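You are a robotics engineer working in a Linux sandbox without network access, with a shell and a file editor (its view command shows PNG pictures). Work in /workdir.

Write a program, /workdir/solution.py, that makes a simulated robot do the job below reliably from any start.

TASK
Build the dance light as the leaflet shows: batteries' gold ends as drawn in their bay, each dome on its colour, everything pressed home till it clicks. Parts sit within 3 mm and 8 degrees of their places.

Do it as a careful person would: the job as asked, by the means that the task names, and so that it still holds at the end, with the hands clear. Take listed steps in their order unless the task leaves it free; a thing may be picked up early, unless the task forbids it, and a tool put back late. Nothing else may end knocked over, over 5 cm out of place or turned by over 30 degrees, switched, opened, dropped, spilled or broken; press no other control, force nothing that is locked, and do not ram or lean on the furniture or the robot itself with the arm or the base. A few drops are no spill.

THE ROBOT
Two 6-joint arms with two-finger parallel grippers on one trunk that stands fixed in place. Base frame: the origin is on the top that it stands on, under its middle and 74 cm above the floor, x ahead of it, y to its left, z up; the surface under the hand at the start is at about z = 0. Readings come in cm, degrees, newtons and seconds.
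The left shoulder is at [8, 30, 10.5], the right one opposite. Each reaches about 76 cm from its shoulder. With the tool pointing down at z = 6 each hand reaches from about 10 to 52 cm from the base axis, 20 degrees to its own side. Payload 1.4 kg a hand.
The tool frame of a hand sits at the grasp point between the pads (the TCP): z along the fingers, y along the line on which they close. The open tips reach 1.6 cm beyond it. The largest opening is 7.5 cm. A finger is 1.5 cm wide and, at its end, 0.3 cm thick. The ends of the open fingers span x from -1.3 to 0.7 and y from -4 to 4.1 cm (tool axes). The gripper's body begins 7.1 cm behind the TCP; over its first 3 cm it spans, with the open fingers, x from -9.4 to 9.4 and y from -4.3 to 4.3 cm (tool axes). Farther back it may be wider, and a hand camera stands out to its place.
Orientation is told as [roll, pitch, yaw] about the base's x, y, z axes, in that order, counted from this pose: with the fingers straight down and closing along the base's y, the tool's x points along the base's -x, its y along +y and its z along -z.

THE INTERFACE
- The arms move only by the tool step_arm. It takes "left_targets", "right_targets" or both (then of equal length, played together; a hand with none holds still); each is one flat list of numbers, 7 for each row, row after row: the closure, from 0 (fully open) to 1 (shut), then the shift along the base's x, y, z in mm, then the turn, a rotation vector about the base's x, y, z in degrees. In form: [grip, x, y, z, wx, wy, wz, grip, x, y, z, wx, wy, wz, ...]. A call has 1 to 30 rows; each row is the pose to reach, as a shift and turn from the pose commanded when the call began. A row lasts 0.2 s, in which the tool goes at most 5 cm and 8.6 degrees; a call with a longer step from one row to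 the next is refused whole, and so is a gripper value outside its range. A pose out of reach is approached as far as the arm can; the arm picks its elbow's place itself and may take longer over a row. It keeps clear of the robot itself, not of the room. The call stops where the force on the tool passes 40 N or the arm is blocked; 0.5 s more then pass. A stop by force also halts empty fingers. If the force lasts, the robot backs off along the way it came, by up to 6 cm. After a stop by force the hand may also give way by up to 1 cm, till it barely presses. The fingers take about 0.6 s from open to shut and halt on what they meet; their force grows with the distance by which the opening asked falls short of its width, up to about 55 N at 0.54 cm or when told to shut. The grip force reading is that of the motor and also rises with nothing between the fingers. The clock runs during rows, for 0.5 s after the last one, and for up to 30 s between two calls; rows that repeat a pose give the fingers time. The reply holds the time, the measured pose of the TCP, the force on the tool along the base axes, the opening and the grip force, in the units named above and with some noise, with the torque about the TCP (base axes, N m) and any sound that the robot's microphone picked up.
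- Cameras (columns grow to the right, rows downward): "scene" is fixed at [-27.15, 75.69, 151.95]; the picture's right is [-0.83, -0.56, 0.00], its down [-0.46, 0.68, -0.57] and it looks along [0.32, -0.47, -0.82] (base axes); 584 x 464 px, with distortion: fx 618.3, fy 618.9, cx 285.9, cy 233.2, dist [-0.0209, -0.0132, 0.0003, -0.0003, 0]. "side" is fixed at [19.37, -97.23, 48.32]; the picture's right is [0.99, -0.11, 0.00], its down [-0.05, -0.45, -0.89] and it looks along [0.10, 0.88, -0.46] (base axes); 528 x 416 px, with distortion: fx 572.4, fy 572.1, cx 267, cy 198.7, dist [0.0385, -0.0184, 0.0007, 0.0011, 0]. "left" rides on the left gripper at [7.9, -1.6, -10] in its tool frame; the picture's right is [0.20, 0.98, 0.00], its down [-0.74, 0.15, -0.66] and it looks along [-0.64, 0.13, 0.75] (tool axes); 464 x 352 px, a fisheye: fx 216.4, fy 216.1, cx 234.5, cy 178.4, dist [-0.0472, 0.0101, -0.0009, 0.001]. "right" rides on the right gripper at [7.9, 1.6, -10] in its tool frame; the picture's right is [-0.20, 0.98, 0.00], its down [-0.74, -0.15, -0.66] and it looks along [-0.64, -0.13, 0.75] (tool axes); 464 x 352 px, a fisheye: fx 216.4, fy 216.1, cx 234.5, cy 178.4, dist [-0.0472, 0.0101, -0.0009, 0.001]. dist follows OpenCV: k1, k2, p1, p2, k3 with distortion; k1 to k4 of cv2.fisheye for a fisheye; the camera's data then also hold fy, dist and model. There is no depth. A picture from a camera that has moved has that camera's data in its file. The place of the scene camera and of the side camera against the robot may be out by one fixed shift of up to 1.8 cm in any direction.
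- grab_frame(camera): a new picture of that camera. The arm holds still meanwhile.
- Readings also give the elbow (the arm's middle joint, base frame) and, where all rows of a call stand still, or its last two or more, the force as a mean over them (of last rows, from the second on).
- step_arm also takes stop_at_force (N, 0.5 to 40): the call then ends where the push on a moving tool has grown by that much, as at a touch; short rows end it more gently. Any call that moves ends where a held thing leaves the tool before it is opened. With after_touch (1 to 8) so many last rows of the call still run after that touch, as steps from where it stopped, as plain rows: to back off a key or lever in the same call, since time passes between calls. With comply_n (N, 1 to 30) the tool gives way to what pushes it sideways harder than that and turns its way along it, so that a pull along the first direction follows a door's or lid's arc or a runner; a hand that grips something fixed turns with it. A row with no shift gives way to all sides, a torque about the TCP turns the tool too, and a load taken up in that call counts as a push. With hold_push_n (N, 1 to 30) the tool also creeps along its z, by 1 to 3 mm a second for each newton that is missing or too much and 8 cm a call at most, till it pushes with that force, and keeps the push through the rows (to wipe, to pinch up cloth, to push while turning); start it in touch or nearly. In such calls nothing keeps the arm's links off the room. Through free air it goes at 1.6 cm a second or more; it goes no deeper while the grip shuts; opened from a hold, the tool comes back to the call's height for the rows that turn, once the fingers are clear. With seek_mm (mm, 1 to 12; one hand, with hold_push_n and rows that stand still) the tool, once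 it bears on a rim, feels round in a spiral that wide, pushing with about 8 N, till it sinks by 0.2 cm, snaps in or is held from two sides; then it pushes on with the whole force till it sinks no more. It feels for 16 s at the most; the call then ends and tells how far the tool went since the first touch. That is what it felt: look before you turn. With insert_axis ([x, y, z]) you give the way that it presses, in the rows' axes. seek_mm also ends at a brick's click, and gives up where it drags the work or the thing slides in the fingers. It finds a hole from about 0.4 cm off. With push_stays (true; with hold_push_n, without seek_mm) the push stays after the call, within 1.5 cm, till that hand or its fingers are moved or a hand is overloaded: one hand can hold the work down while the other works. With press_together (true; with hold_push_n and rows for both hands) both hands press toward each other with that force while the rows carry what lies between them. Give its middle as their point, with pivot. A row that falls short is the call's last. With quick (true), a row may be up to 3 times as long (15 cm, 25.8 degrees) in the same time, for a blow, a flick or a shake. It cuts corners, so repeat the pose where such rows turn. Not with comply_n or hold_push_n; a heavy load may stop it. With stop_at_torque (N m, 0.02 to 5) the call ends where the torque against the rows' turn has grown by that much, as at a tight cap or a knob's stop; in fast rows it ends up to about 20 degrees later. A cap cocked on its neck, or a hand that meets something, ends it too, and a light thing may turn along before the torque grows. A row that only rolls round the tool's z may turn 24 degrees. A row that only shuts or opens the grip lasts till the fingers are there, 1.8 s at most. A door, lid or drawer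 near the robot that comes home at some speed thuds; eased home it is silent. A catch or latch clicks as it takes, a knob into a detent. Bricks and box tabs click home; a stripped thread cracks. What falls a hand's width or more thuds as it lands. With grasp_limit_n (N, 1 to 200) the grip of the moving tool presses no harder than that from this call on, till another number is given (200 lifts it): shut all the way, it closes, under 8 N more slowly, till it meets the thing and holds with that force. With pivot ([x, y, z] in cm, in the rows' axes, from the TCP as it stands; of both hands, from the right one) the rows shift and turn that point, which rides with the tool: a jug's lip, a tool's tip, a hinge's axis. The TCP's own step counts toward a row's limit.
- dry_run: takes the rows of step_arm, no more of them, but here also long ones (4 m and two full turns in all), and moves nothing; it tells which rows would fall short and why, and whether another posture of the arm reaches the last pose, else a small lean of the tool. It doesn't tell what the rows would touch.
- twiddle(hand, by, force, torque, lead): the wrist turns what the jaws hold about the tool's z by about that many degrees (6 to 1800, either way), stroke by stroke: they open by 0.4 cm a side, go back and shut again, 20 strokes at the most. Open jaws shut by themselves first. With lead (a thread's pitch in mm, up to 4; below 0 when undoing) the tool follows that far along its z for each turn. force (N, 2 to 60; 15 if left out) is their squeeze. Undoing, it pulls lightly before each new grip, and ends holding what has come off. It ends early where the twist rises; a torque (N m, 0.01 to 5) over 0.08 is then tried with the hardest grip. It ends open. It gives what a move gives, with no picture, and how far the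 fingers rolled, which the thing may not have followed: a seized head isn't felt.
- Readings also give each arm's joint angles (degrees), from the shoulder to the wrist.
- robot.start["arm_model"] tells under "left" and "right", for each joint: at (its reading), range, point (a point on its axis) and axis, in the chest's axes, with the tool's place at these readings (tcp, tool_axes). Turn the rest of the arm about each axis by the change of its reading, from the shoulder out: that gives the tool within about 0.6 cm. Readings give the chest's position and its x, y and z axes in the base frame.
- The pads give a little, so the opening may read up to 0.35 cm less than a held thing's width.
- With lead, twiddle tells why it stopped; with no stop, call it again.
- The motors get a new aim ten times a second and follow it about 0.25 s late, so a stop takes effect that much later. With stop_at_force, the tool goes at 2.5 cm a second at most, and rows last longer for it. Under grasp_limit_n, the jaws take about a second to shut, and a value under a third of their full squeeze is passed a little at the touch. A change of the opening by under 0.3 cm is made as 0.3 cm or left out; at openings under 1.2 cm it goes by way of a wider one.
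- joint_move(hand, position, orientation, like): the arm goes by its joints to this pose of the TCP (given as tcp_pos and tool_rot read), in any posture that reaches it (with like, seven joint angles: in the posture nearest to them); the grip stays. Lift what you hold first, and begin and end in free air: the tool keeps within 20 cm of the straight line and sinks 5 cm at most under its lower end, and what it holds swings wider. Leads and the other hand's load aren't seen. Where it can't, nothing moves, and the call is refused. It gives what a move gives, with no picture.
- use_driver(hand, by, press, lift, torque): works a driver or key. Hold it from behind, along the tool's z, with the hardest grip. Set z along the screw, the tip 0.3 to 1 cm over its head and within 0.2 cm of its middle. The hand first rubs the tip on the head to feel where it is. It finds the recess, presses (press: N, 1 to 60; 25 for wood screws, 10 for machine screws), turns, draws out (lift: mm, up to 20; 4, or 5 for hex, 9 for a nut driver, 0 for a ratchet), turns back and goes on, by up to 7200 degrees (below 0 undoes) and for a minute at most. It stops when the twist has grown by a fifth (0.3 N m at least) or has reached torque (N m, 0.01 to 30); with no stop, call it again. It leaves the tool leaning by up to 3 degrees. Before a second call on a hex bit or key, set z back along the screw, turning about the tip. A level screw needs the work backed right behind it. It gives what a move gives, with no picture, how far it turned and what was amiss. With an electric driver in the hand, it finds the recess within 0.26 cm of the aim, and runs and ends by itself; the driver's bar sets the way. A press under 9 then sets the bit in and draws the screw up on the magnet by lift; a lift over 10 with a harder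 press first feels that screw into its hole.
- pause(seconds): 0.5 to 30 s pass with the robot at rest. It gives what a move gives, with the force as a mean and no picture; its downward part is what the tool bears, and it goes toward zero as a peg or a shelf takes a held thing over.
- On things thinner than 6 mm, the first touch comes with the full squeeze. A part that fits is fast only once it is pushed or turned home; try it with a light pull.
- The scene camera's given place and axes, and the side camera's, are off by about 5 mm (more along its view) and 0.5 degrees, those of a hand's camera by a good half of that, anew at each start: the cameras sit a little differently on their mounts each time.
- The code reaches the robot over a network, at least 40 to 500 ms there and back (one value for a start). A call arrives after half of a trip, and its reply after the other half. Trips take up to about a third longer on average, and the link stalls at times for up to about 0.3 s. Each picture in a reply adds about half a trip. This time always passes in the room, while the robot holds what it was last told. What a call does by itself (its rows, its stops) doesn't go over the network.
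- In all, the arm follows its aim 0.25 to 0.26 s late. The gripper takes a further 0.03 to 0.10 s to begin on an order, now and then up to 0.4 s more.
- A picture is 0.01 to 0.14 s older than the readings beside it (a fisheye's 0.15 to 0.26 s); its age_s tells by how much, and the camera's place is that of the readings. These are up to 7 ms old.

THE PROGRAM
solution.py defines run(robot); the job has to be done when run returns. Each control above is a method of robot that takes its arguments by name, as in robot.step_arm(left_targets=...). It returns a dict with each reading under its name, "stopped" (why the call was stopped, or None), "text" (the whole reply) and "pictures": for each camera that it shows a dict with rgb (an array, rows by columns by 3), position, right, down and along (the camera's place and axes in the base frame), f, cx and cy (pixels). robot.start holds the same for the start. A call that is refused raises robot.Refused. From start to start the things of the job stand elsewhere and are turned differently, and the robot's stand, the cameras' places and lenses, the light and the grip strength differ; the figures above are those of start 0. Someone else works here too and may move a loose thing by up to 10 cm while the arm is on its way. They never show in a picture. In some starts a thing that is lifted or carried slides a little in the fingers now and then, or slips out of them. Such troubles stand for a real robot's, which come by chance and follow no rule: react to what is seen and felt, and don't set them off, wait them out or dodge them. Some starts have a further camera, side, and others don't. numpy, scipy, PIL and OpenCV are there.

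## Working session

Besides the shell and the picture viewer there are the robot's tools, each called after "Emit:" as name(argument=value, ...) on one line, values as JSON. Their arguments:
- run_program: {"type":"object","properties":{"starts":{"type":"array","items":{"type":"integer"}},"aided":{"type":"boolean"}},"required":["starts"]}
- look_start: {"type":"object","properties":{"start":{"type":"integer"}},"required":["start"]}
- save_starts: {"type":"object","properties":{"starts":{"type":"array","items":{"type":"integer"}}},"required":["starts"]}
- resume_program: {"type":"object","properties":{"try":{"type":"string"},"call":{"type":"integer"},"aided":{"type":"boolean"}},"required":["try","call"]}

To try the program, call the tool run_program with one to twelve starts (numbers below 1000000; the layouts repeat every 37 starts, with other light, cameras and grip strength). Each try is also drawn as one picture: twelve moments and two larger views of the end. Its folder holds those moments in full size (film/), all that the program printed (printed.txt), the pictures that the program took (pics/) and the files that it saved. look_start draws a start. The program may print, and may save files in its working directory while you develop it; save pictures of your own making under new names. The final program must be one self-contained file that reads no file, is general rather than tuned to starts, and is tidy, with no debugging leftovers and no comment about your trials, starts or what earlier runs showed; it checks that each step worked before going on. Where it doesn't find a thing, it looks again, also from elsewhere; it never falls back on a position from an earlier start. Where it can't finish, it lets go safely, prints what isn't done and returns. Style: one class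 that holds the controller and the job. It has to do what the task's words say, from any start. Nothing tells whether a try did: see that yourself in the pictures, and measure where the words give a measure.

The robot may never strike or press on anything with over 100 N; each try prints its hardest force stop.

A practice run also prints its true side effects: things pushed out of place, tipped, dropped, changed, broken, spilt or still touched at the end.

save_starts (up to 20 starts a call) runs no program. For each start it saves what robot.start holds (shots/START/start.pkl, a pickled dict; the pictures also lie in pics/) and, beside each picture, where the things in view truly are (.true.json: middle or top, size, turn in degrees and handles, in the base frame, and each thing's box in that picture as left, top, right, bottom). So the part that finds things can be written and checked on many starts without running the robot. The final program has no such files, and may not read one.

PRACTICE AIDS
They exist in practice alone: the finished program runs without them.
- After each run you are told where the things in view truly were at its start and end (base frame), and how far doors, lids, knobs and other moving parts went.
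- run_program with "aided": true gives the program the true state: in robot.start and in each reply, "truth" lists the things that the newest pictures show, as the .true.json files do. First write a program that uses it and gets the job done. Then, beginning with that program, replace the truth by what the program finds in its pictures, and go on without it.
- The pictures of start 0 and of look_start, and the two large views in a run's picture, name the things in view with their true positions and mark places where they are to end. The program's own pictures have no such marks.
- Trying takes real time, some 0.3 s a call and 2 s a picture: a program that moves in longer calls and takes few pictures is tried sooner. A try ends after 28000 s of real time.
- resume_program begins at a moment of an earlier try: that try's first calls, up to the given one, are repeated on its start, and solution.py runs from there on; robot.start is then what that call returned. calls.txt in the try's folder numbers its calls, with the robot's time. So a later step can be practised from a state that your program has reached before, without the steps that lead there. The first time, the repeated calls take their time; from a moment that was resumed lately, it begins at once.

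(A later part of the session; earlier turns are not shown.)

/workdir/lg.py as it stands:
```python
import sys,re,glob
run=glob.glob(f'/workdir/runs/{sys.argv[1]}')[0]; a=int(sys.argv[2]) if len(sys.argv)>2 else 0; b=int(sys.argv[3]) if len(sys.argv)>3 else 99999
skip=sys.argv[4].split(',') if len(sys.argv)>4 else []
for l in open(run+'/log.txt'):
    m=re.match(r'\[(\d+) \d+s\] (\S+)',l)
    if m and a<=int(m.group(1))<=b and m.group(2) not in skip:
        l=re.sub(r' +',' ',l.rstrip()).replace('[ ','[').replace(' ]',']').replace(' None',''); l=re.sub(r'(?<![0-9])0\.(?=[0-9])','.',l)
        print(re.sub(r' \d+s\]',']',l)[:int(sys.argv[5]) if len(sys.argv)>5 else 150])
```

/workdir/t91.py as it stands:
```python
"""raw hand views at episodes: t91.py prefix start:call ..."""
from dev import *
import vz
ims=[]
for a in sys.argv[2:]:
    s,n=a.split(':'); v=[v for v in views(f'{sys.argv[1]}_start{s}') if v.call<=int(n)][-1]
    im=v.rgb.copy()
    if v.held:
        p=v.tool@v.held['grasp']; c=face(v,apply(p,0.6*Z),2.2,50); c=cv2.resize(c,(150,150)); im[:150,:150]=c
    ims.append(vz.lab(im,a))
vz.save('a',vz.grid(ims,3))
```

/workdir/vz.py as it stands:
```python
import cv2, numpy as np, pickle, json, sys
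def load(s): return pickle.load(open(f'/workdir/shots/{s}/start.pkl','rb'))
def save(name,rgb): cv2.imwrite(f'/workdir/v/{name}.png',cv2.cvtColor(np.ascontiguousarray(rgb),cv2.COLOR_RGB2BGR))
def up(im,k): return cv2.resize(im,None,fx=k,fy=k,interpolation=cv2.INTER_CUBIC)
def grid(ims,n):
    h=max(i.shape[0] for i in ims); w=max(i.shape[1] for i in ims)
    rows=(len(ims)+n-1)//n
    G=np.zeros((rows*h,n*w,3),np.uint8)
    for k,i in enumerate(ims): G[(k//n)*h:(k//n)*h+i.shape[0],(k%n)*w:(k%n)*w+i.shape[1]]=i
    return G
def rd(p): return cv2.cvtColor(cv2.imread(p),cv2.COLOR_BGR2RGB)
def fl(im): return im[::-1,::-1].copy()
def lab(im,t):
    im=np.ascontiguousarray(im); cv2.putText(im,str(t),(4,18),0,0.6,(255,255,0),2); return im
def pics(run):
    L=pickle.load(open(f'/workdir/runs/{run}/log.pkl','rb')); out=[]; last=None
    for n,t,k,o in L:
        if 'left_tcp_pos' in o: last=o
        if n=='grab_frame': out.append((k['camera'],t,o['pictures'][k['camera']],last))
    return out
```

```bash
cd /workdir && for s in 79:150:700 91:220:760; do IFS=: read a b c <<<$s; echo == $a; python3 lg.py 042_start$a $b $c held,hover,kit 125 | sed 's/\(stock\).*\(battery[^ ]* \).*\(battery[^ ]*\).*/\1 \2 \3/' | head -48; done
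```

```text
== 79
[151] DROP battery 1 [-5.7 2.04 8.12] [27.36 -9.53 8.12]
[153] Setback: DROP battery
[232] stock bulb:.51@43,10 cover:.51@27,26 bulb:.46@46,32 bulb:.46@36,15 red:.4@53,-40 yellow:.4@31,-42 bulb:.38@40,18 purple
[232] ===== battery [-8.15 -2.53 2.1] [31.56 -7.18 2.21]
[239] inspect 2 [.24 .28 -.1] [-.43 -.81 -.4] .33 .32
[243] inspect 3 [-.18 .55 -.16] [-.52 -.85 0.] .18 .17
[243] Setback: the battery is not where it was seen
[312] stock cover:.51@27,26 knob:.47@39,14 bulb:.45@36,15 bulb:.42@40,18 bulb:.42@43,10 yellow:.41@31,-42 red:.39@53,-40 bulb
[312] ===== battery [-8.15 2.53 2.1] [25.05 33.99 1.25]
[319] inspect 2 [.25 -.14 .2] [-.96 -.26 0.] .68 .44
[319] Setback: there is no way to take the battery
[324] ===== battery [-8.15 -2.53 2.1] [30.25 -12.22 2.09]
[331] inspect 2 [-.15 -.06 .01] [-.28 .96 -0.] .16 .0
[331] Setback: the battery is not where it was seen
[406] stock bulb:.53@46,32 bulb:.51@40,18 bulb:.49@36,15 cover:.45@27,26 knob:.45@39,14 bulb:.4@43,10 red:.39@53,-40 yellow:.
[406] ===== battery [-8.15 2.53 2.1] [25.3 33.85 1.44]
[415] inspect 2 [-.11 -.04 -.01] [-.96 -.27 -.01] .73 .47
[415] plan left [20. 36. 1.3] 3.63 2.6 [.23 .46 -.86] [-.17 .3 -.94] [-15.94 -18.93 142.04 62.32 108.16 106.2]
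[424] shut 2.47 [-.06 -.01 1.29]
[443] inspect 2 [-.23 -.18 .15] [.5 -.87 -.01] .79 .52
[443] plan left True 6.82 2.6 [.08 -.14 -.99] [-.09 -.15 -.98] [61.1 49.85 52.54 71.17 79.36 -58.17]
[455] shut 2.47 [-.1 .23 .81]
[468] peck [0. 0. -0.] [-.5 .71 2.48] 12.6 .0 .0
[473] peck [0. 0. .02] [-.39 1. 2.28] 14.2 .0 .0
[479] peck [0. .04 .09] [-.47 1.15 2.06] 12.9 .0 .0
[491] peck [0. 0. 0.] [-.45 .96 2.21] 13.8 .0 .0
[496] peck [0. 0. .07] [-.5 1.17 1.99] 12.1 .0 .0
[501] peck [.08 .2 .52] [-.4 .97 1.4] 7.0 .0 .0
[506] peck [.04 .12 .34] [.31 -.57 1.21] 7.4 .0 .0
[511] peck [.04 .08 .18] [.3 -.43 1.08] 5.8 .0 .0
[516] peck [0. .04 .1] [.26 -.44 1.09] 6.6 .0 .0
[521] peck [0. .04 .05] [.24 -.42 1.07] 7.1 .0 .0
[526] peck [0. 0. .02] [.25 -.35 1.08] 6.1 .0 .0
[531] peck [0. 0. .01] [.27 -.37 1.1] 9.3 .0 .0
[536] peck [0. .04 0.] [.24 -.35 1.08] 10.3 .0 .0
[541] peck [0. .04 -0.] [.24 -.35 1.1] 7.7 .0 .0
[546] peck [0. .04 -0.] [.21 -.22 1.06] 4.5 .0 .0
[551] peck [-.04 .04 -.01] [.25 -.25 1.11] 8.2 .0 .0
[556] peck [-.04 .04 -.01] [.17 -.14 1.08] 5.7 .0 .0
[557] Setback: the battery did not click home
[638] stock cover:.51@27,26 bulb:.48@36,15 knob:.43@39,14 yellow:.41@31,-42 bulb:.41@43,10 red:.38@53,-40 bulb:.36@40,18 bulb
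[638] ===== battery [-8.15 -2.53 2.1] [37.67 2.37 1.31]
[645] inspect 2 [.19 .01 -.15] [-.89 -.46 .06] .65 .42
[645] plan right True 8.34 2.6 [.1 .05 -.99] [.09 .15 -.98] [39.58 17.43 104.44 46.24 88.41 -17.83]
[653] shut 2.47 [-.18 -.05 .61]
[667] peck [0. 0. -0.] [-.32 -.23 .03] 6.6 .86 .1
[668] snap battery
[668] press 18 [-.11 -0. -.23] [1.8 1.3 18.7] True
== 91
[220] DROP battery 1 [-5.83 1.67 8.72] [37.96 -2.4 8.72]
[222] Setback: DROP battery
[299] stock bulb:.53@29,24 cover:.52@24,36 bulb:.43@47,23 bulb:.42@27,29 knob:.41@45,-27 yellow:.41@42,-37 red:.4@32,-33 bulb
[299] ===== battery [-8.15 2.53 2.1] [42.39 -.59 2.05]
[306] inspect 2 [-1.51 .73 .13] [-.43 -.8 .41] .28 .18
[309] inspect 3 [-.18 .18 .03] [-.54 -.84 .01] .29 .29
[313] inspect 4 [-.12 .13 .02] [-.58 -.82 -0.] .43 .43
[313] plan left [16. 14. 1.3] 4.77 2.6 [0. 0. -1.] [-0. 0. -1.] [71.93 -12.97 139.5 55.57 87.75 -79.57]
[323] pop battery
[323] shut 2.49 [.1 -.05 .88]
[343] inspect 2 [-.05 .11 .02] [-.87 -.49 -0.] .72 .45
[343] plan right True 7.29 2.6 [.15 .09 -.98] [.11 .14 -.98] [36.68 35.76 78.07 61.65 88.06 -14.12]
[353] shut 2.46 [.04 .08 .91]
[367] peck [0. 0. 0.] [-.23 .1 3.02] 15.7 .0 .0
[368] Setback: a battery has come loose
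[386] fasten battery right [.11 .14 -.98] 2.02
[396] shut .0 [.13 .06 1.04]
[399] Setback: the fingers missed the battery
[403] ===== battery [-8.15 -2.53 2.1] [41.86 -44.06 1.3]
[410] inspect 2 [-.09 -.13 .22] [.5 .87 .01] .58 .24
[414] inspect 3 [-.1 -.11 .23] [.5 .87 0.] .64 .35
[414] plan right True 2.49 2.6 [-.17 -.3 -.94] [.21 .27 -.94] [37.29 37.53 76.01 52.13 85.82 -12.77]
[424] shut 2.46 [.02 -.04 .95]
[439] peck [0. 0. -0.] [-.33 -.52 -.09] 5.6 .41 .05
[440] press 18 [-.06 -.28 -.12] [-.1 .8 20.5] False
[441] press 25 [-.31 -.6 -.68] [-.5 .3 25.4] False
[447] peck [0. 0. -.04] [-.08 -.14 -.1] 5.0 .78 .21
[448] snap battery
[448] press 18 [-.05 -.27 -.11] [-.4 1.5 20.1] True
[452] ===== battery [-8.15 2.53 2.1] [42.35 -.53 2.4]
[459] inspect 2 [-.03 .02 -.31] [-.63 -.78 0.] .54 .54
[464] inspect 3 [.01 .05 -.32] [-.63 -.78 0.] .6 .52
[464] plan right [18. 12. 1.3] 3.25 2.6 [.11 .13 -.99] [-.15 .09 -.98] [74.12 39.03 72.69 70.55 80.71 -75.14]
[473] shut 2.46 [.04 -0. 1.13]
[475] pop battery
[492] inspect 2 [-.06 -.15 .01] [.87 -.5 0.] .71 .43
[492] plan right True 5.76 2.6 [-.15 .09 -.98] [.11 .14 -.98] [36.75 35.95 77.81 61.83 88.02 -14.13]
[500] shut 2.46 [-.03 .05 .79]
[515] peck [0. 0. 0.] [-.16 .16 3.09] 17.6 .0 .0
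[516] Setback: a battery has come loose
[533] fasten battery left [-0. 0. -1.] .74
[543] shut .0 [-.03 .54 .91]
[546] Setback: the fingers missed the battery
[551] ===== battery [-8.15 2.53 2.1] [13.89 5.81 1.3]
[558] inspect 2 [.05 .07 .1] [0. -1. 0.] .73 .3
[558] plan left True 5.43 2.6 [0. -.18 -.98] [-.11 -.14 -.98] [48.06 50.6 51.62 77.86 77.85 -81.68]
[569] shut 2.46 [-.18 .14 .82]
[583] peck [0. 0. 0.] [-.13 .07 3.11] 13.2 .0 .0
```

View /workdir/v/a.png

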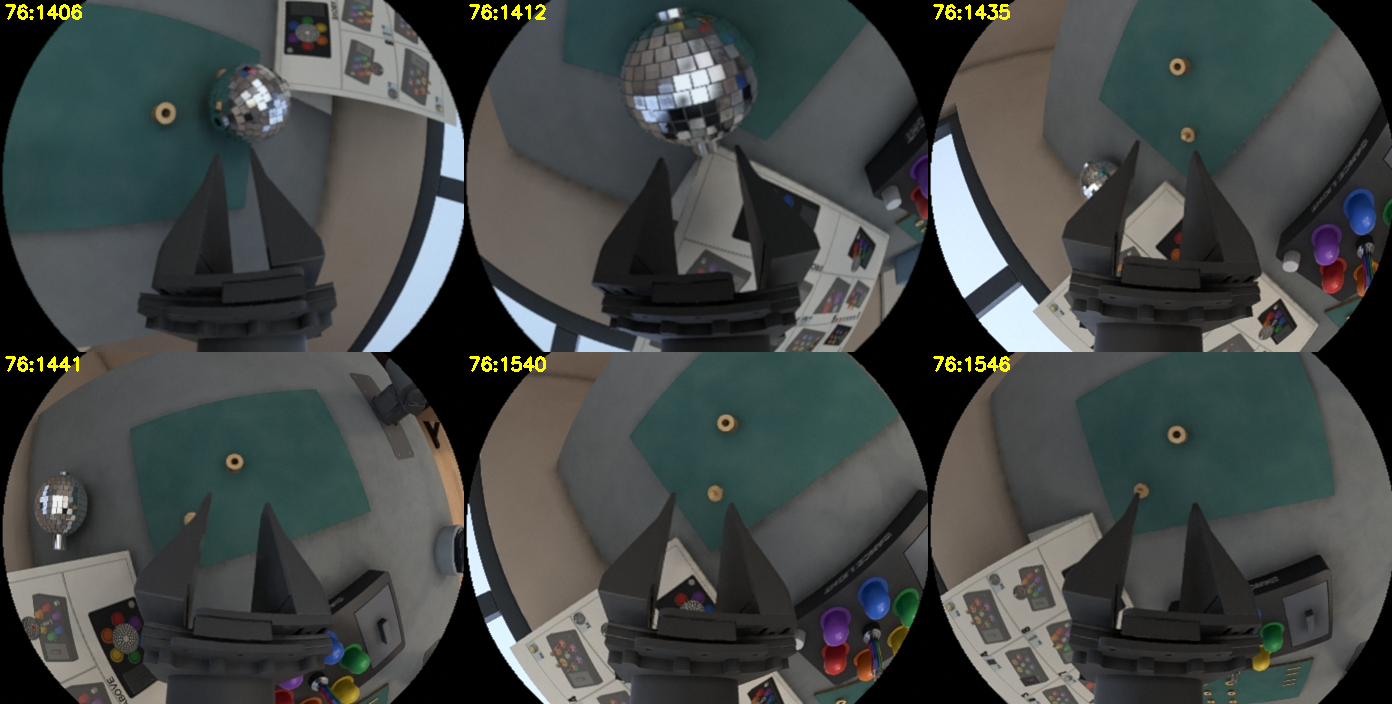

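```bash
cd /workdir && export OMP_NUM_THREADS=1; python3 lg.py 042_start92 660 1353 held,hover,kit,peck,press 135 | sed 's/\(stock\).*\(bulb[^ ]* \).*/\1 \2/' | head -40; echo; python3 lg.py 042_start93 1266 2700 held,hover,kit,peck,inspect 135 | head -50
```

```text
[660] shut 1.24 [.03 -.02 1.36]
[664] DROP bulb .85 [1.25 -2.85 8.77] [36.36 9.4 8.77]
[666] Setback: DROP bulb
[732] stock bulb:.37@40,46 
[732] ===== bulb [.2 -4.5 4.65] [35.77 11.42 4.7]
[739] inspect 2 [-.02 -.06 .01] [-.93 .36 0.] 1.06 .81
[739] plan left [24. -4. .6] 2.89 1.4 [.71 -.28 -.64] [.59 .26 -.77] [81.59 40.89 86.51 66.26 127.18 -72.03]
[747] shut 1.24 [-.03 .08 1.25]
[764] inspect 2 [-.03 .02 .11] [-0. 0. 1.] .97 .59
[764] plan left True 11.11 1.4 [0. -0. -1.] [0. 0. -1.] [41.86 27.35 83.34 70.24 89.04 -80.15]
[773] shut 1.24 [-.09 .03 .99]
[788] snap bulb
[792] ===== bulb [-2.4 0. 4.65] [38.92 46.4 .67]
[799] inspect 2 [0. -.04 .01] [.97 -.24 0.] .89 .55
[799] plan left [32.78 39.55 1.5] -2.71 1.4 [.05 .2 -.98] [-.1 -.18 -.98] [-32.08 12.94 113.92 65.18 84.11 115.42]
[810] shut .0 [.08 .07 1.53]
[813] Setback: the fingers missed the bulb
[817] ===== bulb [-2.4 0. 4.65] [38.94 46.42 .72]
[824] inspect 2 [-1.27 .5 .13] [-.77 .49 .41] -.26 -.26
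[824] Setback: the bulb is not where it was seen
[889] stock yellow:.41@48,-22 red:.4@38,-10 orange:.36@16,-25 blue:.34@48,-18 purple:.33@18,-16 green:.25@28,-18 knob:.2@41,-21 ball:.1
[889] ===== bulb [-2.4 0. 4.65] [31.25 10.69 4.71]
[896] inspect 2 [.01 .05 -.03] [-.99 .14 0.] .48 .17
[901] inspect 3 [0. 0. -.1] [-.97 .24 .01] .51 .22
[905] inspect 4 [-.1 -.02 -.05] [-.87 .26 .41] .59 .32
[905] plan left [26. 40. 1.4] 6.24 1.4 [.41 -.12 -.9] [.32 -.56 -.77] [-59.77 16.88 124.54 61.97 55.88 51.55]
[915] shut .0 [.2 -.1 1.78]
[918] Setback: the fingers missed the bulb
[922] ===== bulb [-2.4 0. 4.65] [32.68 10.86 4.29]
[930] inspect 2 [.25 -.11 .11] [.91 -.02 .4] .49 .06
[933] inspect 3 [.04 -.12 -.14] [-.28 -.71 .65] .63 .14
[942] inspect 2 [-.14 .09 .22] [-.89 .2 .41] .61 .03
[947] inspect 3 [.03 .12 .07] [-.6 .8 -0.] .43 .08
[950] inspect 4 [.08 .17 .06] [-.92 .38 .01] .46 .15
[950] plan left [18. 4. .6] 3.86 1.4 [.83 -.35 -.43] [.28 .31 -.91] [80.54 27.88 100.06 69.07 108.15 -50.97]
[961] wide 1.92
[964] shut .0 [.28 .27 1.47]
[967] Setback: the fingers missed the bulb
[971] ===== bulb [-2.4 0. 4.65] [32.94 11.11 5.18]
[978] inspect 2 [-.24 -.27 -.36] [-.66 .26 .71] .65 .01

[1266] DROP spindle .79 [5.11 -.04 11.01] [31.69 -.81 11.01]
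[1268] Setback: DROP spindle
[1342] stock ball:.22@40,-32 spindle:-.26@31,-3
[1342] ===== spindle [2.8 0. 5.2] [29.47 -.93 4.89]
[1354] Setback: there is no way to take the spindle
[1358] ===== spindle [2.8 0. 5.2] [31.11 -1.34 4.93]
[1369] plan right [24. -28.6 1.71] -6.26 1.2 [.3 .41 -.86] [-0. -.32 -.95] [15.46 -10. 135.08 64.1 108.28 104.87]
[1381] shut .0 [.18 .49 1.97]
[1382] pop dome red
[1384] Setback: the fingers missed the spindle
[1392] fasten dome left [.09 .02 -1.] 8.28
[1401] shut 2.66 [.14 -.02 .96]
[1402] snap dome red
[1402] press 18 [-.04 .02 -.52] [-1. -.3 18.2] True
[1406] ===== spindle [2.8 0. 5.2] [31.09 -1.4 5.01]
[1419] plan right [30.25 -23.3 1.71] -6.26 1.2 [-.02 .05 -1.] [.05 -.03 -1.] [13.03 3.11 123.41 54.64 92.86 41.64]
[1431] shut .0 [.04 .14 1.95]
[1432] pop dome red
[1432] pop dome purple
[1434] Setback: the fingers missed the spindle
[1442] fasten dome left [0. 0. -1.] 11.21
[1453] shut 2.66 [.11 -0. .84]
[1454] snap dome purple
[1454] press 18 [-.01 .11 -.42] [1.3 -2.3 19.9] True
[1461] fasten dome left [.08 .04 -1.] 9.1
[1471] shut 2.62 [-.16 -.06 .88]
[1472] snap dome red
[1472] press 18 [.01 -0. -.52] [.8 -2.3 18.9] True
[1476] ===== spindle [2.8 0. 5.2] [30.81 -1.38 4.94]
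[1489] Setback: there is no way to take the spindle
[1493] ===== spindle [2.8 0. 5.2] [31.11 -1.37 4.87]
[1508] plan right [30.25 -23.3 1.71] -6.26 1.2 [-.16 .51 -.84] [.48 -.28 -.83] [29.66 -12.5 140.74 37.17 119.11 53.83]
[1522] shut .0 [1.79 1.66 3.44]
[1525] Setback: the fingers missed the spindle
[1530] ===== spindle [2.8 0. 5.2] [31.12 -1.49 4.91]
[1541] plan right [28. -26.6 1.71] -6.27 1.2 [-.01 .05 -1.] [-0. -.06 -1.] [5.98 -3.33 130.35 57.26 94. 94.62]
[1553] shut .0 [-.16 -.02 1.95]
[1554] pop dome red
[1554] pop dome purple
[1555] snap dome red
[1556] Setback: the fingers missed the spindle
[1564] fasten dome right [0. 0. -1.] 11.22
[1574] shut 2.62 [.03 .12 .84]
[1575] press 18 [-.09 -.07 -.11] [-.2 1.3 19.8] False
[1576] press 26 [-.22 -.27 -.57] [-.2 -.2 25.1] False
[1578] pop bulb
[1589] snap dome purple
[1589] press 18 [-.04 -.12 -.2] [.3 .3 19.] True
[1599] fasten bulb left [0. 0. -1.] -17.11
[1608] shut 2.66 [-.05 -.05 .85]
```

```bash
cd /workdir && export OMP_NUM_THREADS=1; python3 t91.py 042 79:236 79:239 79:243 91:303 91:309 91:296 92:808 92:821 92:824
```

```text
(no output)
```

```bash
cd /workdir; wc -l src/*.py; grep -h review runs/042_*/log.txt | cut -c1-200 | head -80
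```

```text
   235 src/a_geometry.py
   259 src/b_shapes.py
   195 src/c_kitvision.py
   316 src/d_partvision.py
   217 src/e_room.py
   455 src/k_control.py
   127 src/m_plan.py
   355 src/n_handle.py
   106 src/p_job.py
  2265 total
[1653 3041s] review dome red [0.77]
[1653 3041s] review dome orange [0.81]
[1653 3041s] review dome blue [0.64]
[1653 3041s] review cover None [0.94 0.66]
[1653 3041s] review knob None [0.84]
[1653 3041s] review dome purple []
[1653 3041s] review dome green [0.71]
[1653 3041s] review ball None [0.77 0.84]
[1653 3041s] review dome yellow [0.8 0.8]
[1619 2957s] review cover None [0.85 0.84]
[1619 2957s] review dome blue [0.77]
[1619 2957s] review dome purple [0.73]
[1619 2957s] review knob None [0.86]
[1619 2957s] review dome yellow [0.79]
[1619 2957s] review dome red []
[1619 2957s] review dome orange [0.66]
[1619 2957s] review dome green [0.8  0.73]
[1619 2957s] review ball None [0.69 0.88]
[1560 3156s] review cover None [1.04 0.88]
[1560 3156s] review dome yellow [0.82 0.86]
[1560 3156s] review dome green [0.82 0.85]
[1560 3156s] review dome orange [0.84]
[1560 3156s] review dome red [0.78]
[1560 3156s] review knob None []
[1560 3156s] review dome blue [0.79]
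[1560 3156s] review dome purple []
[1560 3156s] review ball None [0.69]
[1435 2577s] review cover None [0.9  0.75]
[1435 2577s] review dome red [0.82]
[1435 2577s] review dome yellow [0.74]
[1435 2577s] review dome blue []
[1435 2577s] review dome orange [0.8]
[1435 2577s] review knob None [0.88]
[1435 2577s] review dome purple [0.7]
[1435 2577s] review dome green [0.65]
[1435 2577s] review ball None [0.96 0.76]
[1907 3504s] review cover None [0.99 0.8 ]
[1907 3504s] review dome red []
[1907 3504s] review dome yellow [0.68 0.78]
[1907 3504s] review dome orange [0.74]
[1907 3504s] review dome blue [0.67]
[1907 3504s] review dome purple []
[1907 3504s] review dome green [0.69 0.72]
[1907 3504s] review knob None []
[1907 3504s] review ball None [0.84 0.69]
[1561 2758s] review cover None [0.83 0.82]
[1561 2758s] review dome red []
[1561 2758s] review dome yellow []
[1561 2758s] review dome green [0.69]
[1561 2758s] review dome purple [0.72]
[1561 2758s] review dome blue [0.67]
[1561 2758s] review knob None [0.72 0.68]
[1561 2758s] review dome orange []
[1561 2758s] review ball None [0.65 0.8 ]
```

```bash
cd /workdir; cat src/p_job.py
```

```text
    # ---- the job

    def get_ready(self):
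        for arm in self.arms:
            self.follow(arm, [PARKED])
        for arm in self.arms:
            self.calibrate(arm)

    def battery_seats(self):
        """The poses of the batteries, as they are drawn on the floor of their bay."""
        arm, sides = self.arms[int(apply(self.kit, BAY)[1] < 0)], np.zeros(2)
        for reach in (22, 25, 28) * 2:
            for view in self.tour(arm, list(self.viewpoints(arm, apply(self.kit, BAY), reach, 25, 3000)[:1])):
                if self.sight_kit(arm, view) is not None:
                    sides += [gold_side(view, self.kit, seat) for seat in BATTERY_SEATS]
            self.note('gold', sides)
            if np.abs(sides).min() > 0.2:
                return [frame([BAY[0], seat, 2.1], side * Y) for seat, side in zip(BATTERY_SEATS, sides)]
        raise Setback('the drawing in the battery bay cannot be made out')

    def recover(self):
        """Frees the hands after a setback and takes the arms out of the way."""
        for arm in self.arms:
            if arm.held and arm.held.fast:
                self.let_go(arm, built=True)
            if arm.held:
                self.set_grip(arm, 0)
                if self.is_held(arm):
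                    self.put_aside(arm)
                else:
                    self.parts = [part for part in self.parts if part is not arm.held]
                    self.let_go(arm)
        for arm in sorted(self.arms, key=lambda arm: -np.abs(arm.q - PARKED).max()):
            self.park(arm)

    def persist(self, action):
        """Tries an action till it has worked."""
        for attempt in range(ATTEMPTS):
            try:
                if attempt:
                    self.recover()
                return action()
            except Exception as setback:  # also a refused call, or a picture that makes no sense
                print('Setback: %s' % setback)
        raise Setback('gave up')

    def steps_left(self):
        """For each stage that is not complete, the steps that are still to do."""
        stages = [[step for step in steps if not any(part.fast and part.seat is step.seat for part in self.parts)]
                  for steps in self.stages]
        return [steps for steps in stages if steps]

    def do_one(self):
        """Does one of the steps that may come next."""
        if self.unfastened():
            self.fasten(self.unfastened()[0])
        elif self.steps_left():
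            steps = self.steps_left()[0]
            if len([part for part in self.parts if part.kind == steps[0].kind and not part.built]) < len(steps):
                self.take_stock()
            step, part = self.easiest(steps)
            self.note('=====', step.kind, step.colour, step.seat[:3, 3], part.pose[:3, 3])
            step.attempts, part.seat = step.attempts + 1, step.seat
            self.build_in(part)
        if not self.steps_left():
            self.review()

    def review(self):
        """Looks the light over. A part that is plainly not in its place has to be found and built in anew."""
        views = self.survey_base(28)
        for part in [part for part in self.parts if part.kind != 'spindle' and not is_covered(part, self.parts)]:
            pose, solids = self.place_of(part), self.solids(part)
            top = middle_of(part.kind, pose)[None] + 2 * Z
            fits = [self.resight([view], part, pose, pose, [0.15, 0.15, 0.1, 0.5, 0.5, 0.5])[1] for view in views
                    if is_free(view, project(view, top))[0] and not hidden(view, top, solids, 0.6)[0]]
            self.note('review', part.kind, part.colour, np.array(fits))

    def prepare(self):
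        self.persist(self.get_ready)
        self.persist(self.take_stock)
        for step, seat in zip(self.stages[0], self.persist(self.battery_seats)):
            step.seat = seat

    def build(self):
        """Does the steps of the leaflet in their order; within a stage the order is free."""
        try:
            self.prepare()
            while self.steps_left() and self.reply['time'] < PATIENCE:
                self.persist(self.do_one)
        except Setback:
            pass
        self.stand_clear()
        left = [' '.join(filter(None, (step.colour, step.kind))) for steps in self.steps_left() for step in steps]
        print('Not done: ' + ', '.join(left) if left else 'The dance light is built.')

    def stand_clear(self):
        """Ends with empty hands, away from the work."""
        try:
            self.persist(self.recover)
        except Setback:
            for arm in self.arms:
                self.set_grip(arm, OPENING)


def run(robot):
    DanceLight(robot).build()
```

```bash
cd /workdir; cat src/n_handle.py
```

```text
    # ---- handling a part

    def inspect(self, arm, part):
        """Looks closely at a loose part, from as many sides as it takes to be sure how it lies."""
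        middle, views = middle_of(part.kind, part.pose), []
        reach = 22 if part.kind in ('ball', 'cover') else 16
        choices = np.vstack([self.viewpoints(arm, middle, reach + more, 48, 2000, 1.5) for more in (0, 5, 11)])
        sights = (self.tool(arm, choices) @ arm.seat)[:, :3, 3] - middle
        cost, apart, fit = 2 * angle_between(sights, Z) + 10 * norm(sights), np.full(len(choices), 45.0), -1
        for _ in range(min(5, len(choices))):
            best = (cost + np.abs(choices - arm.q).max(1) - 7 * np.minimum(apart, 35 + 5 * len(views))).argmin()
            apart = np.minimum(apart, angle_between(sights, sights[best]))
            views += self.tour(arm, [choices[best]])
            if len(views) >= 2 + (part.kind in ('knob', 'ball', 'spindle')):
                pose, fit, lead = locate_closely(views, part, levels_near(self.room.floors + self.deck(), middle))
                self.note('inspect', len(views), middle_of(part.kind, pose) - middle, pose[:3, 2], fit, lead)
                if fit > KINDS[part.kind].least + 0.2 and lead > 0.1 or fit < KINDS[part.kind].least - 0.15 or len(views) > 3:
                    break
        if fit < KINDS[part.kind].least:
            self.doubt(part)
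            raise Setback('the %s is not where it was seen' % part.kind)
        part.pose = pose

    def doubt(self, part):
        """Forgets a part, so that it is looked for anew."""
        self.mistakes.append(part)
        self.parts = [other for other in self.parts if other is not part]

    def resight(self, views, part, pose, axes, spread, sways=(0,), reach=0.6):
        """Where a part is, and how well it fits there, going by pictures that are all taken from about one side."""
        poses = axes @ turn(1, np.array(sways)) @ invert(axes) @ pose
        rough = scan(views, part, poses, reach, 0.08, middle_of(part.kind, pose) - views[-1].pose[:3, 3], 0.15)[0]
        pose = refine(views, part.kind, rough, rough @ invert(pose) @ axes, spread, (0.15, 0.1, 0.1))
        return pose, match(views, part.kind, pose)

    def pick(self, part, plan):
        """Takes hold of a part, with a last look at it from just above."""
        arm, middle, take = plan.arm, middle_of(part.kind, part.pose), plan.take
        self.set_grip(arm, plan.grip.opening)
        self.travel(arm, self.postures(arm, shift(0, 0, HOVER) @ take))
        view = mask_hand(self.look(arm), arm.width + 0.2, 0)
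        if not hidden(view, middle[None] + 0.5 * Z, self.solids(part), 0.3)[0]:
            near, far = (self.resight([view], part, part.pose, shift(middle), [0.15, 0.15, 0.1, 0.5, 0.5, 1.5], reach=reach)
                         for reach in (0.6, 1.6))
            pose, fit = far if near[1] < 0.33 and far[1] > 0.48 else near
            self.note('hover', middle_of(part.kind, pose) - middle, fit, looks_right([view], part, pose), near[1], far[1])
            if fit + 0.2 * looks_right([view], part, pose) < 0.17:
                raise Setback('the %s is no longer under the hand' % part.kind)
            if fit > 0.35 + 0.1 * (part.kind == 'ball'):
                take, part.pose = pose @ invert(part.pose) @ take, pose
        self.glide(arm, shift(0, 0, 0.7) @ take)
        self.glide(arm, take, 0.25)
        self.settle(arm, take, FINGER_TIP * Z, [0.13, 0.13, 0.16], 3)
        self.set_grip(arm, 0, grasp_limit_n=GRIP_FORCE if plan.grip.firm else NIP_FORCE)
        if plan.grip.width == NIP_WIDTH:
            self.nip_deeper(arm, plan.grip)
        elif 0 < arm.width - plan.grip.width - plan.grip.play[1] < 0.5:  # the fingertips also hold what the part lies on
            self.note('wide', arm.width)
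            self.shut_again(arm, plan.grip, shift(0, 0, 0.35) @ self.tool(arm))
        grasp = invert(self.tool(arm)) @ part.pose
        pinch = apply(grasp, plan.height * Z)
        arm.held, part.grip, part.pinch, part.grasp = part, plan.grip, pinch * [1, 0, 1], shift(0, -pinch[1], 0) @ grasp
        part.built = False
        self.note('shut', arm.width, pinch)
        if not self.is_held(arm) or plan.grip.firm and arm.width < plan.grip.width - 0.25:
            self.let_go(arm)
            raise Setback('the fingers missed the %s' % part.kind)

    def nip_deeper(self, arm, grip):
        """Goes deeper over the ball's globe till the opening shows that the fingertips have enough of it."""
        for _ in range(2):
            if NIP_WIDTH - 1.3 < arm.width < NIP_WIDTH - 0.12:
                now, wanted = np.sqrt(BALL_LYING ** 2 - (np.array([arm.width, NIP_WIDTH]) + 0.15) ** 2 / 4)
                self.note('nip', arm.width, now - wanted)
                self.shut_again(arm, grip, self.tool(arm) @ shift(0, 0, min(now - wanted, 0.7)))

    def shut_again(self, arm, grip, tool):
        self.set_grip(arm, grip.opening)
        self.glide(arm, tool, 0.15)
        self.set_grip(arm, 0)

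    def lift(self, arm):
        self.glide(arm, shift(0, 0, 1) @ self.tool(arm), 0.4)
        self.glide(arm, shift(0, 0, HOVER - 0.5) @ self.tool(arm))

    def is_held(self, arm):
        grip = arm.held.grip
        return grip.play[0] < arm.width - grip.width < grip.play[1]

    def see_held(self, arm, views, sways=(0,)):
        """Learns from pictures how the part sits in the fingers."""
        part, tool = arm.held, self.tool(arm)
        if not self.is_held(arm):
            raise Setback('the %s has slipped' % part.kind)
        views = [mask_hand(view, arm.width + 0.3, 0) for view in views]
        for view in views:
            view.pose, view.plain = tool @ invert(view.tool) @ view.pose, False
        before = tool @ part.grasp
        pose, fit = self.resight(views, part, before, tool @ shift(part.pinch), [0.1, 0.1, 0.1, 0.7, 1.5, 0.7], sways)
        part.grasp = invert(tool) @ pose
        self.note('held', apply(pose, KINDS[part.kind].nose * Z) - apply(before, KINDS[part.kind].nose * Z),
                  angle_between(pose[:3, 2], before[:3, 2]), fit, arm.width)

    def see_ball(self, arm, goal):
        """Learns how the ball hangs over the spindle, with the other hand's camera looking on from the side."""
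        other, spindle = self.other(arm), next(part for part in self.parts if part.kind == 'spindle')
        if is_parked(other):
            target = goal[:3, 3] - 2 * Z
            choices = np.vstack([self.viewpoints(other, target, reach, 88, 5000) for reach in (20, 24, 28, 33)])
            sights = (self.tool(other, choices) @ other.seat)[:, :3, 3] - target
            cost = 2 * np.abs(angle_between(sights, Z) - 78) - 90 * np.abs(unit(sights) @ self.tool(arm)[:3, 1]) + 2 * norm(sights)
            view = next((view for q in choices[np.argsort(cost)[:4]] for view in self.tour(other, [q])), None)
            if view is None:
                return
            place = goal @ invert(arm.held.seat) @ spindle.seat
            seen, fit = self.resight([view], spindle, place, place, [0.1, 0.1, 0.1, 0.05, 0.05, 0.05])
            self.note('spindle', (seen - place)[:3, 3], fit, view.pose[:3, 3] - goal[:3, 3], self.tool(arm)[:3, 1])
            other.correction = place @ invert(seen) if fit > 0.3 else np.eye(4)
        else:
            view = self.look(other)
        view.pose, view.field, view.tool = other.correction @ view.pose, view.free, self.tool(arm)
        self.see_held(arm, [self.look(arm), view], np.arange(-26, 27, 2))

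    def holding_at(self, arm, goal, like):
        """The tool's pose, near another, that puts the held part at a goal."""
        part = arm.held
        return nearest_twin(part.kind, goal, like @ part.grasp) @ invert(part.grasp)

    def bring_over(self, arm, leave):
        """Holds the part over its seat and looks at both; gives the seat's pose and the tool's pose there."""
        part, checked = arm.held, False
        for _ in range(4):
            goal = self.kit @ part.seat
            above = shift(0, 0, KINDS[part.kind].clear + 1.5) @ self.holding_at(arm, goal, leave)
            aside = shift(2.5 * unit(self.kit[:3, :3] @ (HUB - part.seat[:3, 3] + 0.1 * X) * [1, 1, 0]) + 1.5 * Z) @ above
            q = self.postures(arm, np.array([aside, shift(0, 0, 1.5) @ above, above]))
            q = q[joint_margin(q) > 0]
            if not len(q):
                raise NoWay('the place of the %s is out of reach' % part.kind)
            self.travel(arm, q[np.minimum(self.gap(arm, q), 1.0).argmax()])
            self.forget_kit(0.05, 0.15)
            views = [self.look(arm)]
            kit = self.sight_kit(arm, views[0])
            if kit is None and not checked:
                self.find_base(arm)
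                checked = True
            elif norm((self.kit @ part.seat - goal)[:3, 3]) < 1:
                self.glide(arm, above)
                views.append(self.look(arm))
                kit = next(kit for kit in (self.sight_kit(arm, views[1]), kit, self.kit) if kit is not None)
                self.see_held(arm, views)
                goal = kit @ part.seat
                if part.kind == 'ball':
                    self.see_ball(arm, goal)
                tool = self.holding_at(arm, goal, leave)
                if joint_margin(self.postures(arm, tool)) > -1:
                    return goal, tool
            (leave,), (score,) = self.options(arm, part, self.kit @ part.seat, invert(part.grasp)[None], part.grip, True)
            if not score > -3:
                break
        raise Setback('the %s cannot be brought over its place in this grasp' % part.kind)

    def press_home(self, arm, point, forces):
        """Presses the held part down where it is, harder and harder till it clicks, and eases off without pulling."""
        tool, sunk = self.tool(arm), 0.1
        for force in forces:
            if not arm.held.fast:
                self.press(arm, tool, point, force)
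                sunk = max(0.1, (tool - self.tool(arm))[2, 3] - FLEX * force)
                self.note('press', force, (self.tool(arm) - tool)[:3, 3], arm.force, arm.held.fast, self.reply['stopped'])
        self.press(arm, shift(0, 0, -sunk) @ tool, point, 0)

    def peck(self, arm, goal, tool):
        """Feels for the hole, always where it most likely is, and presses there; True once the part sits in it."""
        part, kind = arm.held, KINDS[arm.held.kind]
        nose, mouth = apply(part.grasp, kind.nose * Z), apply(goal, kind.nose * Z)
        swings = part.kind == 'ball'  # it is held so far from its nose that a touch may turn it in the fingers
        steps = np.arange(-0.72, 0.73, 0.04)
        holes = np.stack(combinations(steps, steps, steps[::2]), 1).reshape(len(steps) ** 2, -1, 3)
        watcher, grasp = arm if is_parked(self.other(arm)) else self.other(arm), part.grasp
        sight = unit(apply(self.tool(watcher), watcher.seat[:3, 3]) - mouth)
        doubt = (min(0.08 + 0.012 * norm(nose - part.pinch), 0.13) ** 2 * np.eye(3) + 0.17 ** 2 * np.outer(sight, sight)
                 + 0.08 ** 2 * np.outer(Z, Z))
        # How likely it is that the hole is at each place and depth, and that this grasp can make the part click, or cannot.
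        belief = np.multiply.outer([0.9, 0.1], (1 + (holes @ np.linalg.inv(doubt) * holes).sum(-1) / 4) ** -3.5)
        places, depths = holes[:, 0] * [1, 1, 0], holes[0, :, 2]
        nearness = np.exp(-(norm(places[:, None] - places) / kind.catch) ** 2 / 2)
        bias, presses = np.zeros(3), 0

        def miss():
            return apply(self.tool(arm), nose) - mouth

        def likely(height):
            return (1 + (height / 0.1) ** 2 / 3) ** -2
        self.glide(arm, shift(0, 0, kind.clear + 0.4) @ tool, 0.4)
        for count in range(14):
            sought = belief[int(belief[1].sum() > 0.7 * belief.sum())]
            aim = places[(nearness @ sought.sum(1)).argmax()] + Z * np.average(depths, weights=sought.sum(0))
            if count:
                self.glide(arm, shift(miss() * [1, 1, 0] + (aim[2] + kind.rim + 0.35) * Z) @ tool, 0.3)
                if swings:
                    part.grasp = grasp
                    self.see_ball(arm, goal)
                    nose, tool = apply(part.grasp, kind.nose * Z), self.holding_at(arm, goal, tool)
            seated = shift(aim - bias) @ tool
            hover = shift(0, 0, kind.rim + (0.3 if count else 0.45)) @ seated
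            self.glide(arm, hover, 0.3)
            self.settle(arm, hover, nose, [0.08, 0.08, 0.27], 2)
            way = self.line(arm, shift(0, 0, kind.rim - 0.2) @ seated)
            for height in (kind.rim / 2, 0) if swings else (0,):
                self.press(arm, shift(0, 0, height) @ seated, mouth, 2, way)
                touch, way = miss(), ()
                if touch[2] > aim[2] + height + 0.3:
                    break
            bias += 0.5 * (touch - aim) * [1, 1, 0]
            inside = 0.9 * np.exp(-(norm(places - touch * [1, 1, 0]) / (1.2 * kind.catch)) ** 3)[:, None]
            sunk = belief * inside * likely(touch[2] - depths - 0.08)
            stuck = belief * (1 - inside) * (likely(touch[2] - depths - kind.rim + 0.08) + 0.003)
            chance = sunk[0].sum() / (sunk + stuck).sum()
            self.note('peck', aim, touch, arm.force[2], chance, sunk[1].sum() / (sunk + stuck).sum())
            if not part.fast and not (-0.9 < touch[2] < kind.rim + 0.7 + 9 * (count < 2) and self.is_held(arm)):
                break
            if chance > 0.12 or part.fast:
                self.press_home(arm, mouth, (18, 25) if chance > 0.4 else (18,))
                sunk[0] *= 0.03 if chance > 0.4 else 0.2
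                presses += 1
            if part.fast:
                return True
            if swings and touch[2] < aim[2] + 0.4:
                self.see_ball(arm, goal)
                if norm((self.place_of(part) - goal)[:3, 3]) < 0.55:
                    return True
            elif sunk.sum() > 0.9 * (sunk + stuck).sum():
                return True
            belief = (sunk + stuck) / (sunk + stuck).sum()
            if presses > 3 or self.unfastened():
                break
        self.glide(arm, shift(miss() * [1, 1, 0] + (kind.clear + 1.5) * Z) @ tool, 0.5)
        return False

    def hook(self, arm, goal, tool):
        """Sets the cover into its close recess with one corner first, then presses; True once it has clicked."""
        inset, height, tilt, yaw = HOOKING.T
        for count, (x, y) in enumerate(2 * [(1, 1), (-1, -1), (1, -1), (-1, 1)]):
            corner, steep = goal @ shift(PLATE * [x, y, 0]), 1 + 0.3 * (count > 3)
            tools = (corner @ shift(-x * inset, -y * inset, height) @ turn(0, -2.7 * y * steep * tilt)
                     @ turn(1, 4.8 * x * steep * tilt) @ turn(2, yaw) @ invert(corner) @ tool)
            q = self.postures(arm, tools[1:])
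            if not joint_margin(q).min() > -1 or not self.is_held(arm):
                continue
            self.glide(arm, tools[0], 0.3)
            self.settle(arm, tools[0], apply(invert(tool), corner[:3, 3]), [0.1, 0.1, 0.25], 2)
            load = np.minimum(np.arange(len(q)) / 3, 1)[:, None] * wind_up(arm.side, q[0], goal[:3, 3], 4)
            self.send(arm, self.lead(arm, q) + load)
            self.note('hook', count, untwist(invert(goal) @ self.tool(arm) @ invert(tool) @ goal), arm.force)
            self.press_home(arm, goal[:3, 3], (18, 25))
            if arm.held.fast:
                return True
            self.glide(arm, shift(0, 0, 1.2) @ self.tool(arm), 0.4)
        return False

    def insert(self, part, plan):
        """Leaves the held part in its place, pressed home if this grasp can do that."""
        feel = self.hook if part.kind == 'cover' else self.peck
        for _ in range(3 if part.kind in ('cover', 'ball') else 2):
            if feel(plan.arm, *self.bring_over(plan.arm, plan.leave)):
                return self.let_go(plan.arm, built=True)
            if self.unfastened():
                raise Setback('a %s has come loose' % self.unfastened()[0].kind)
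        raise Setback('the %s did not click home' % part.kind)

    def unfastened(self):
        return [part for part in self.parts if part.built and not part.fast]

    def fasten(self, part):
        """Takes a part that sits loose in its place in the grasp that is best for pressing, and presses it home."""
        self.find_base(self.arms[int(self.kit[1, 3] < 0)])
        homes = self.ends(part, self.kit @ part.seat, self.arms, True)
        plan = self.carry(part, homes, homes)
        part.pose, plan.take = shift(0, 0, 0.3) @ self.kit @ part.seat, shift(0, 0, 0.3) @ plan.take
        self.note('fasten', part.kind, plan.arm.name, plan.take[:3, 2], plan.score)
        try:
            if not np.isfinite(plan.score):
                raise NoWay('there is no way to press the %s' % part.kind)
            self.pick(part, plan)
        except Setback:
            part.built = False
            self.failures.append(plan.leave)
            raise
        self.press_home(plan.arm, part.pose[:3, 3], (18, 26))
        if part.fast:
            return self.let_go(plan.arm, built=True)
        self.failures.append(plan.leave)
        self.lift(plan.arm)
        self.insert(part, plan)

    def lay_down(self, arm, rest, leave):
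        part = arm.held
        tool, middle = self.holding_at(arm, rest, leave), middle_of(part.kind, rest)
        self.travel(arm, self.postures(arm, shift(0, 0, HOVER) @ tool))
        self.glide(arm, shift(0, 0, 0.5) @ tool)
        self.press(arm, tool, middle, 2)
        self.press(arm, self.tool(arm), middle, 0)
        part.pose = shift((self.tool(arm) - tool)[:3, 3] * [1, 1, 0]) @ rest
        self.let_go(arm)

    def put_aside(self, arm):
        """Lays down what the hand holds, where it can well be taken again."""
        part = arm.held
        rests = [rest for _, rest in self.rests(part, self.ends(part, self.kit @ part.seat, self.arms, True), 3)]
        as_held = shift(0, 0, -(skin(part.kind, 8) @ (self.tool(arm) @ part.grasp)[2, :3]).min())
        as_held[:3, :3] = (self.tool(arm) @ part.grasp)[:3, :3]
        makeshifts = list(shift(self.free_spots(part)) @ as_held)
        costs = np.r_[np.linspace(0, 4, len(rests)), np.full(len(makeshifts), 14)]
        rests = np.reshape(rests + makeshifts, (-1, 1, 4, 4))
        tools = rests @ spins(part.kind) @ invert(part.grasp)
        scores = np.minimum(self.rate(arm, part, tools, part.grip), 4) - costs[:, None]
        if not np.isfinite(scores).any():
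            self.squeeze = min(self.squeeze + 0.2, MOST_SQUEEZE)
            raise Setback('there is no place for the %s' % part.kind)
        rest, spin = np.unravel_index(scores.argmax(), scores.shape)
        self.failures.append(tools[rest, spin])
        self.lay_down(arm, rests[rest, 0], tools[rest, spin])

    def let_go(self, arm, built=False):
        self.set_grip(arm, arm.held.grip.width + RELEASE_GAP)
        arm.held.built, arm.held = built, None
        self.lift(arm)

    def build_in(self, part):
        """Brings a loose part home, by way of a better place on the table if need be."""
        for _ in range(4):
            arm, pose = self.plan(part, self.arms).arm, part.pose
            self.inspect(arm, part)
            plan = self.plan(part, self.arms if angle_between(pose[:3, 2], part.pose[:3, 2]) > 40 else [arm])
            if plan.arm is not arm:
                continue
            if not np.isfinite(plan.score):
                if self.squeeze == MOST_SQUEEZE:
                    self.doubt(part)
                self.squeeze = min(self.squeeze + 0.2, MOST_SQUEEZE)
                raise Setback('there is no way to take the %s' % part.kind)
            self.note('plan', plan.arm.name, plan.rest is None or plan.rest[:3, 3], plan.score, plan.grip.width, plan.take[:3, 2], plan.leave[:3, 2],
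                      self.postures(plan.arm, plan.leave))
            try:
                self.pick(part, plan)
                self.lift(plan.arm)
                self.squeeze = SQUEEZE
                if plan.rest is None:
                    return self.insert(part, plan)
                self.lay_down(plan.arm, plan.rest, plan.leave)
            except Setback:
                self.failures += [plan.take, plan.leave]
                raise
        raise Setback('the %s could not be brought into a good grasp' % part.kind)
```

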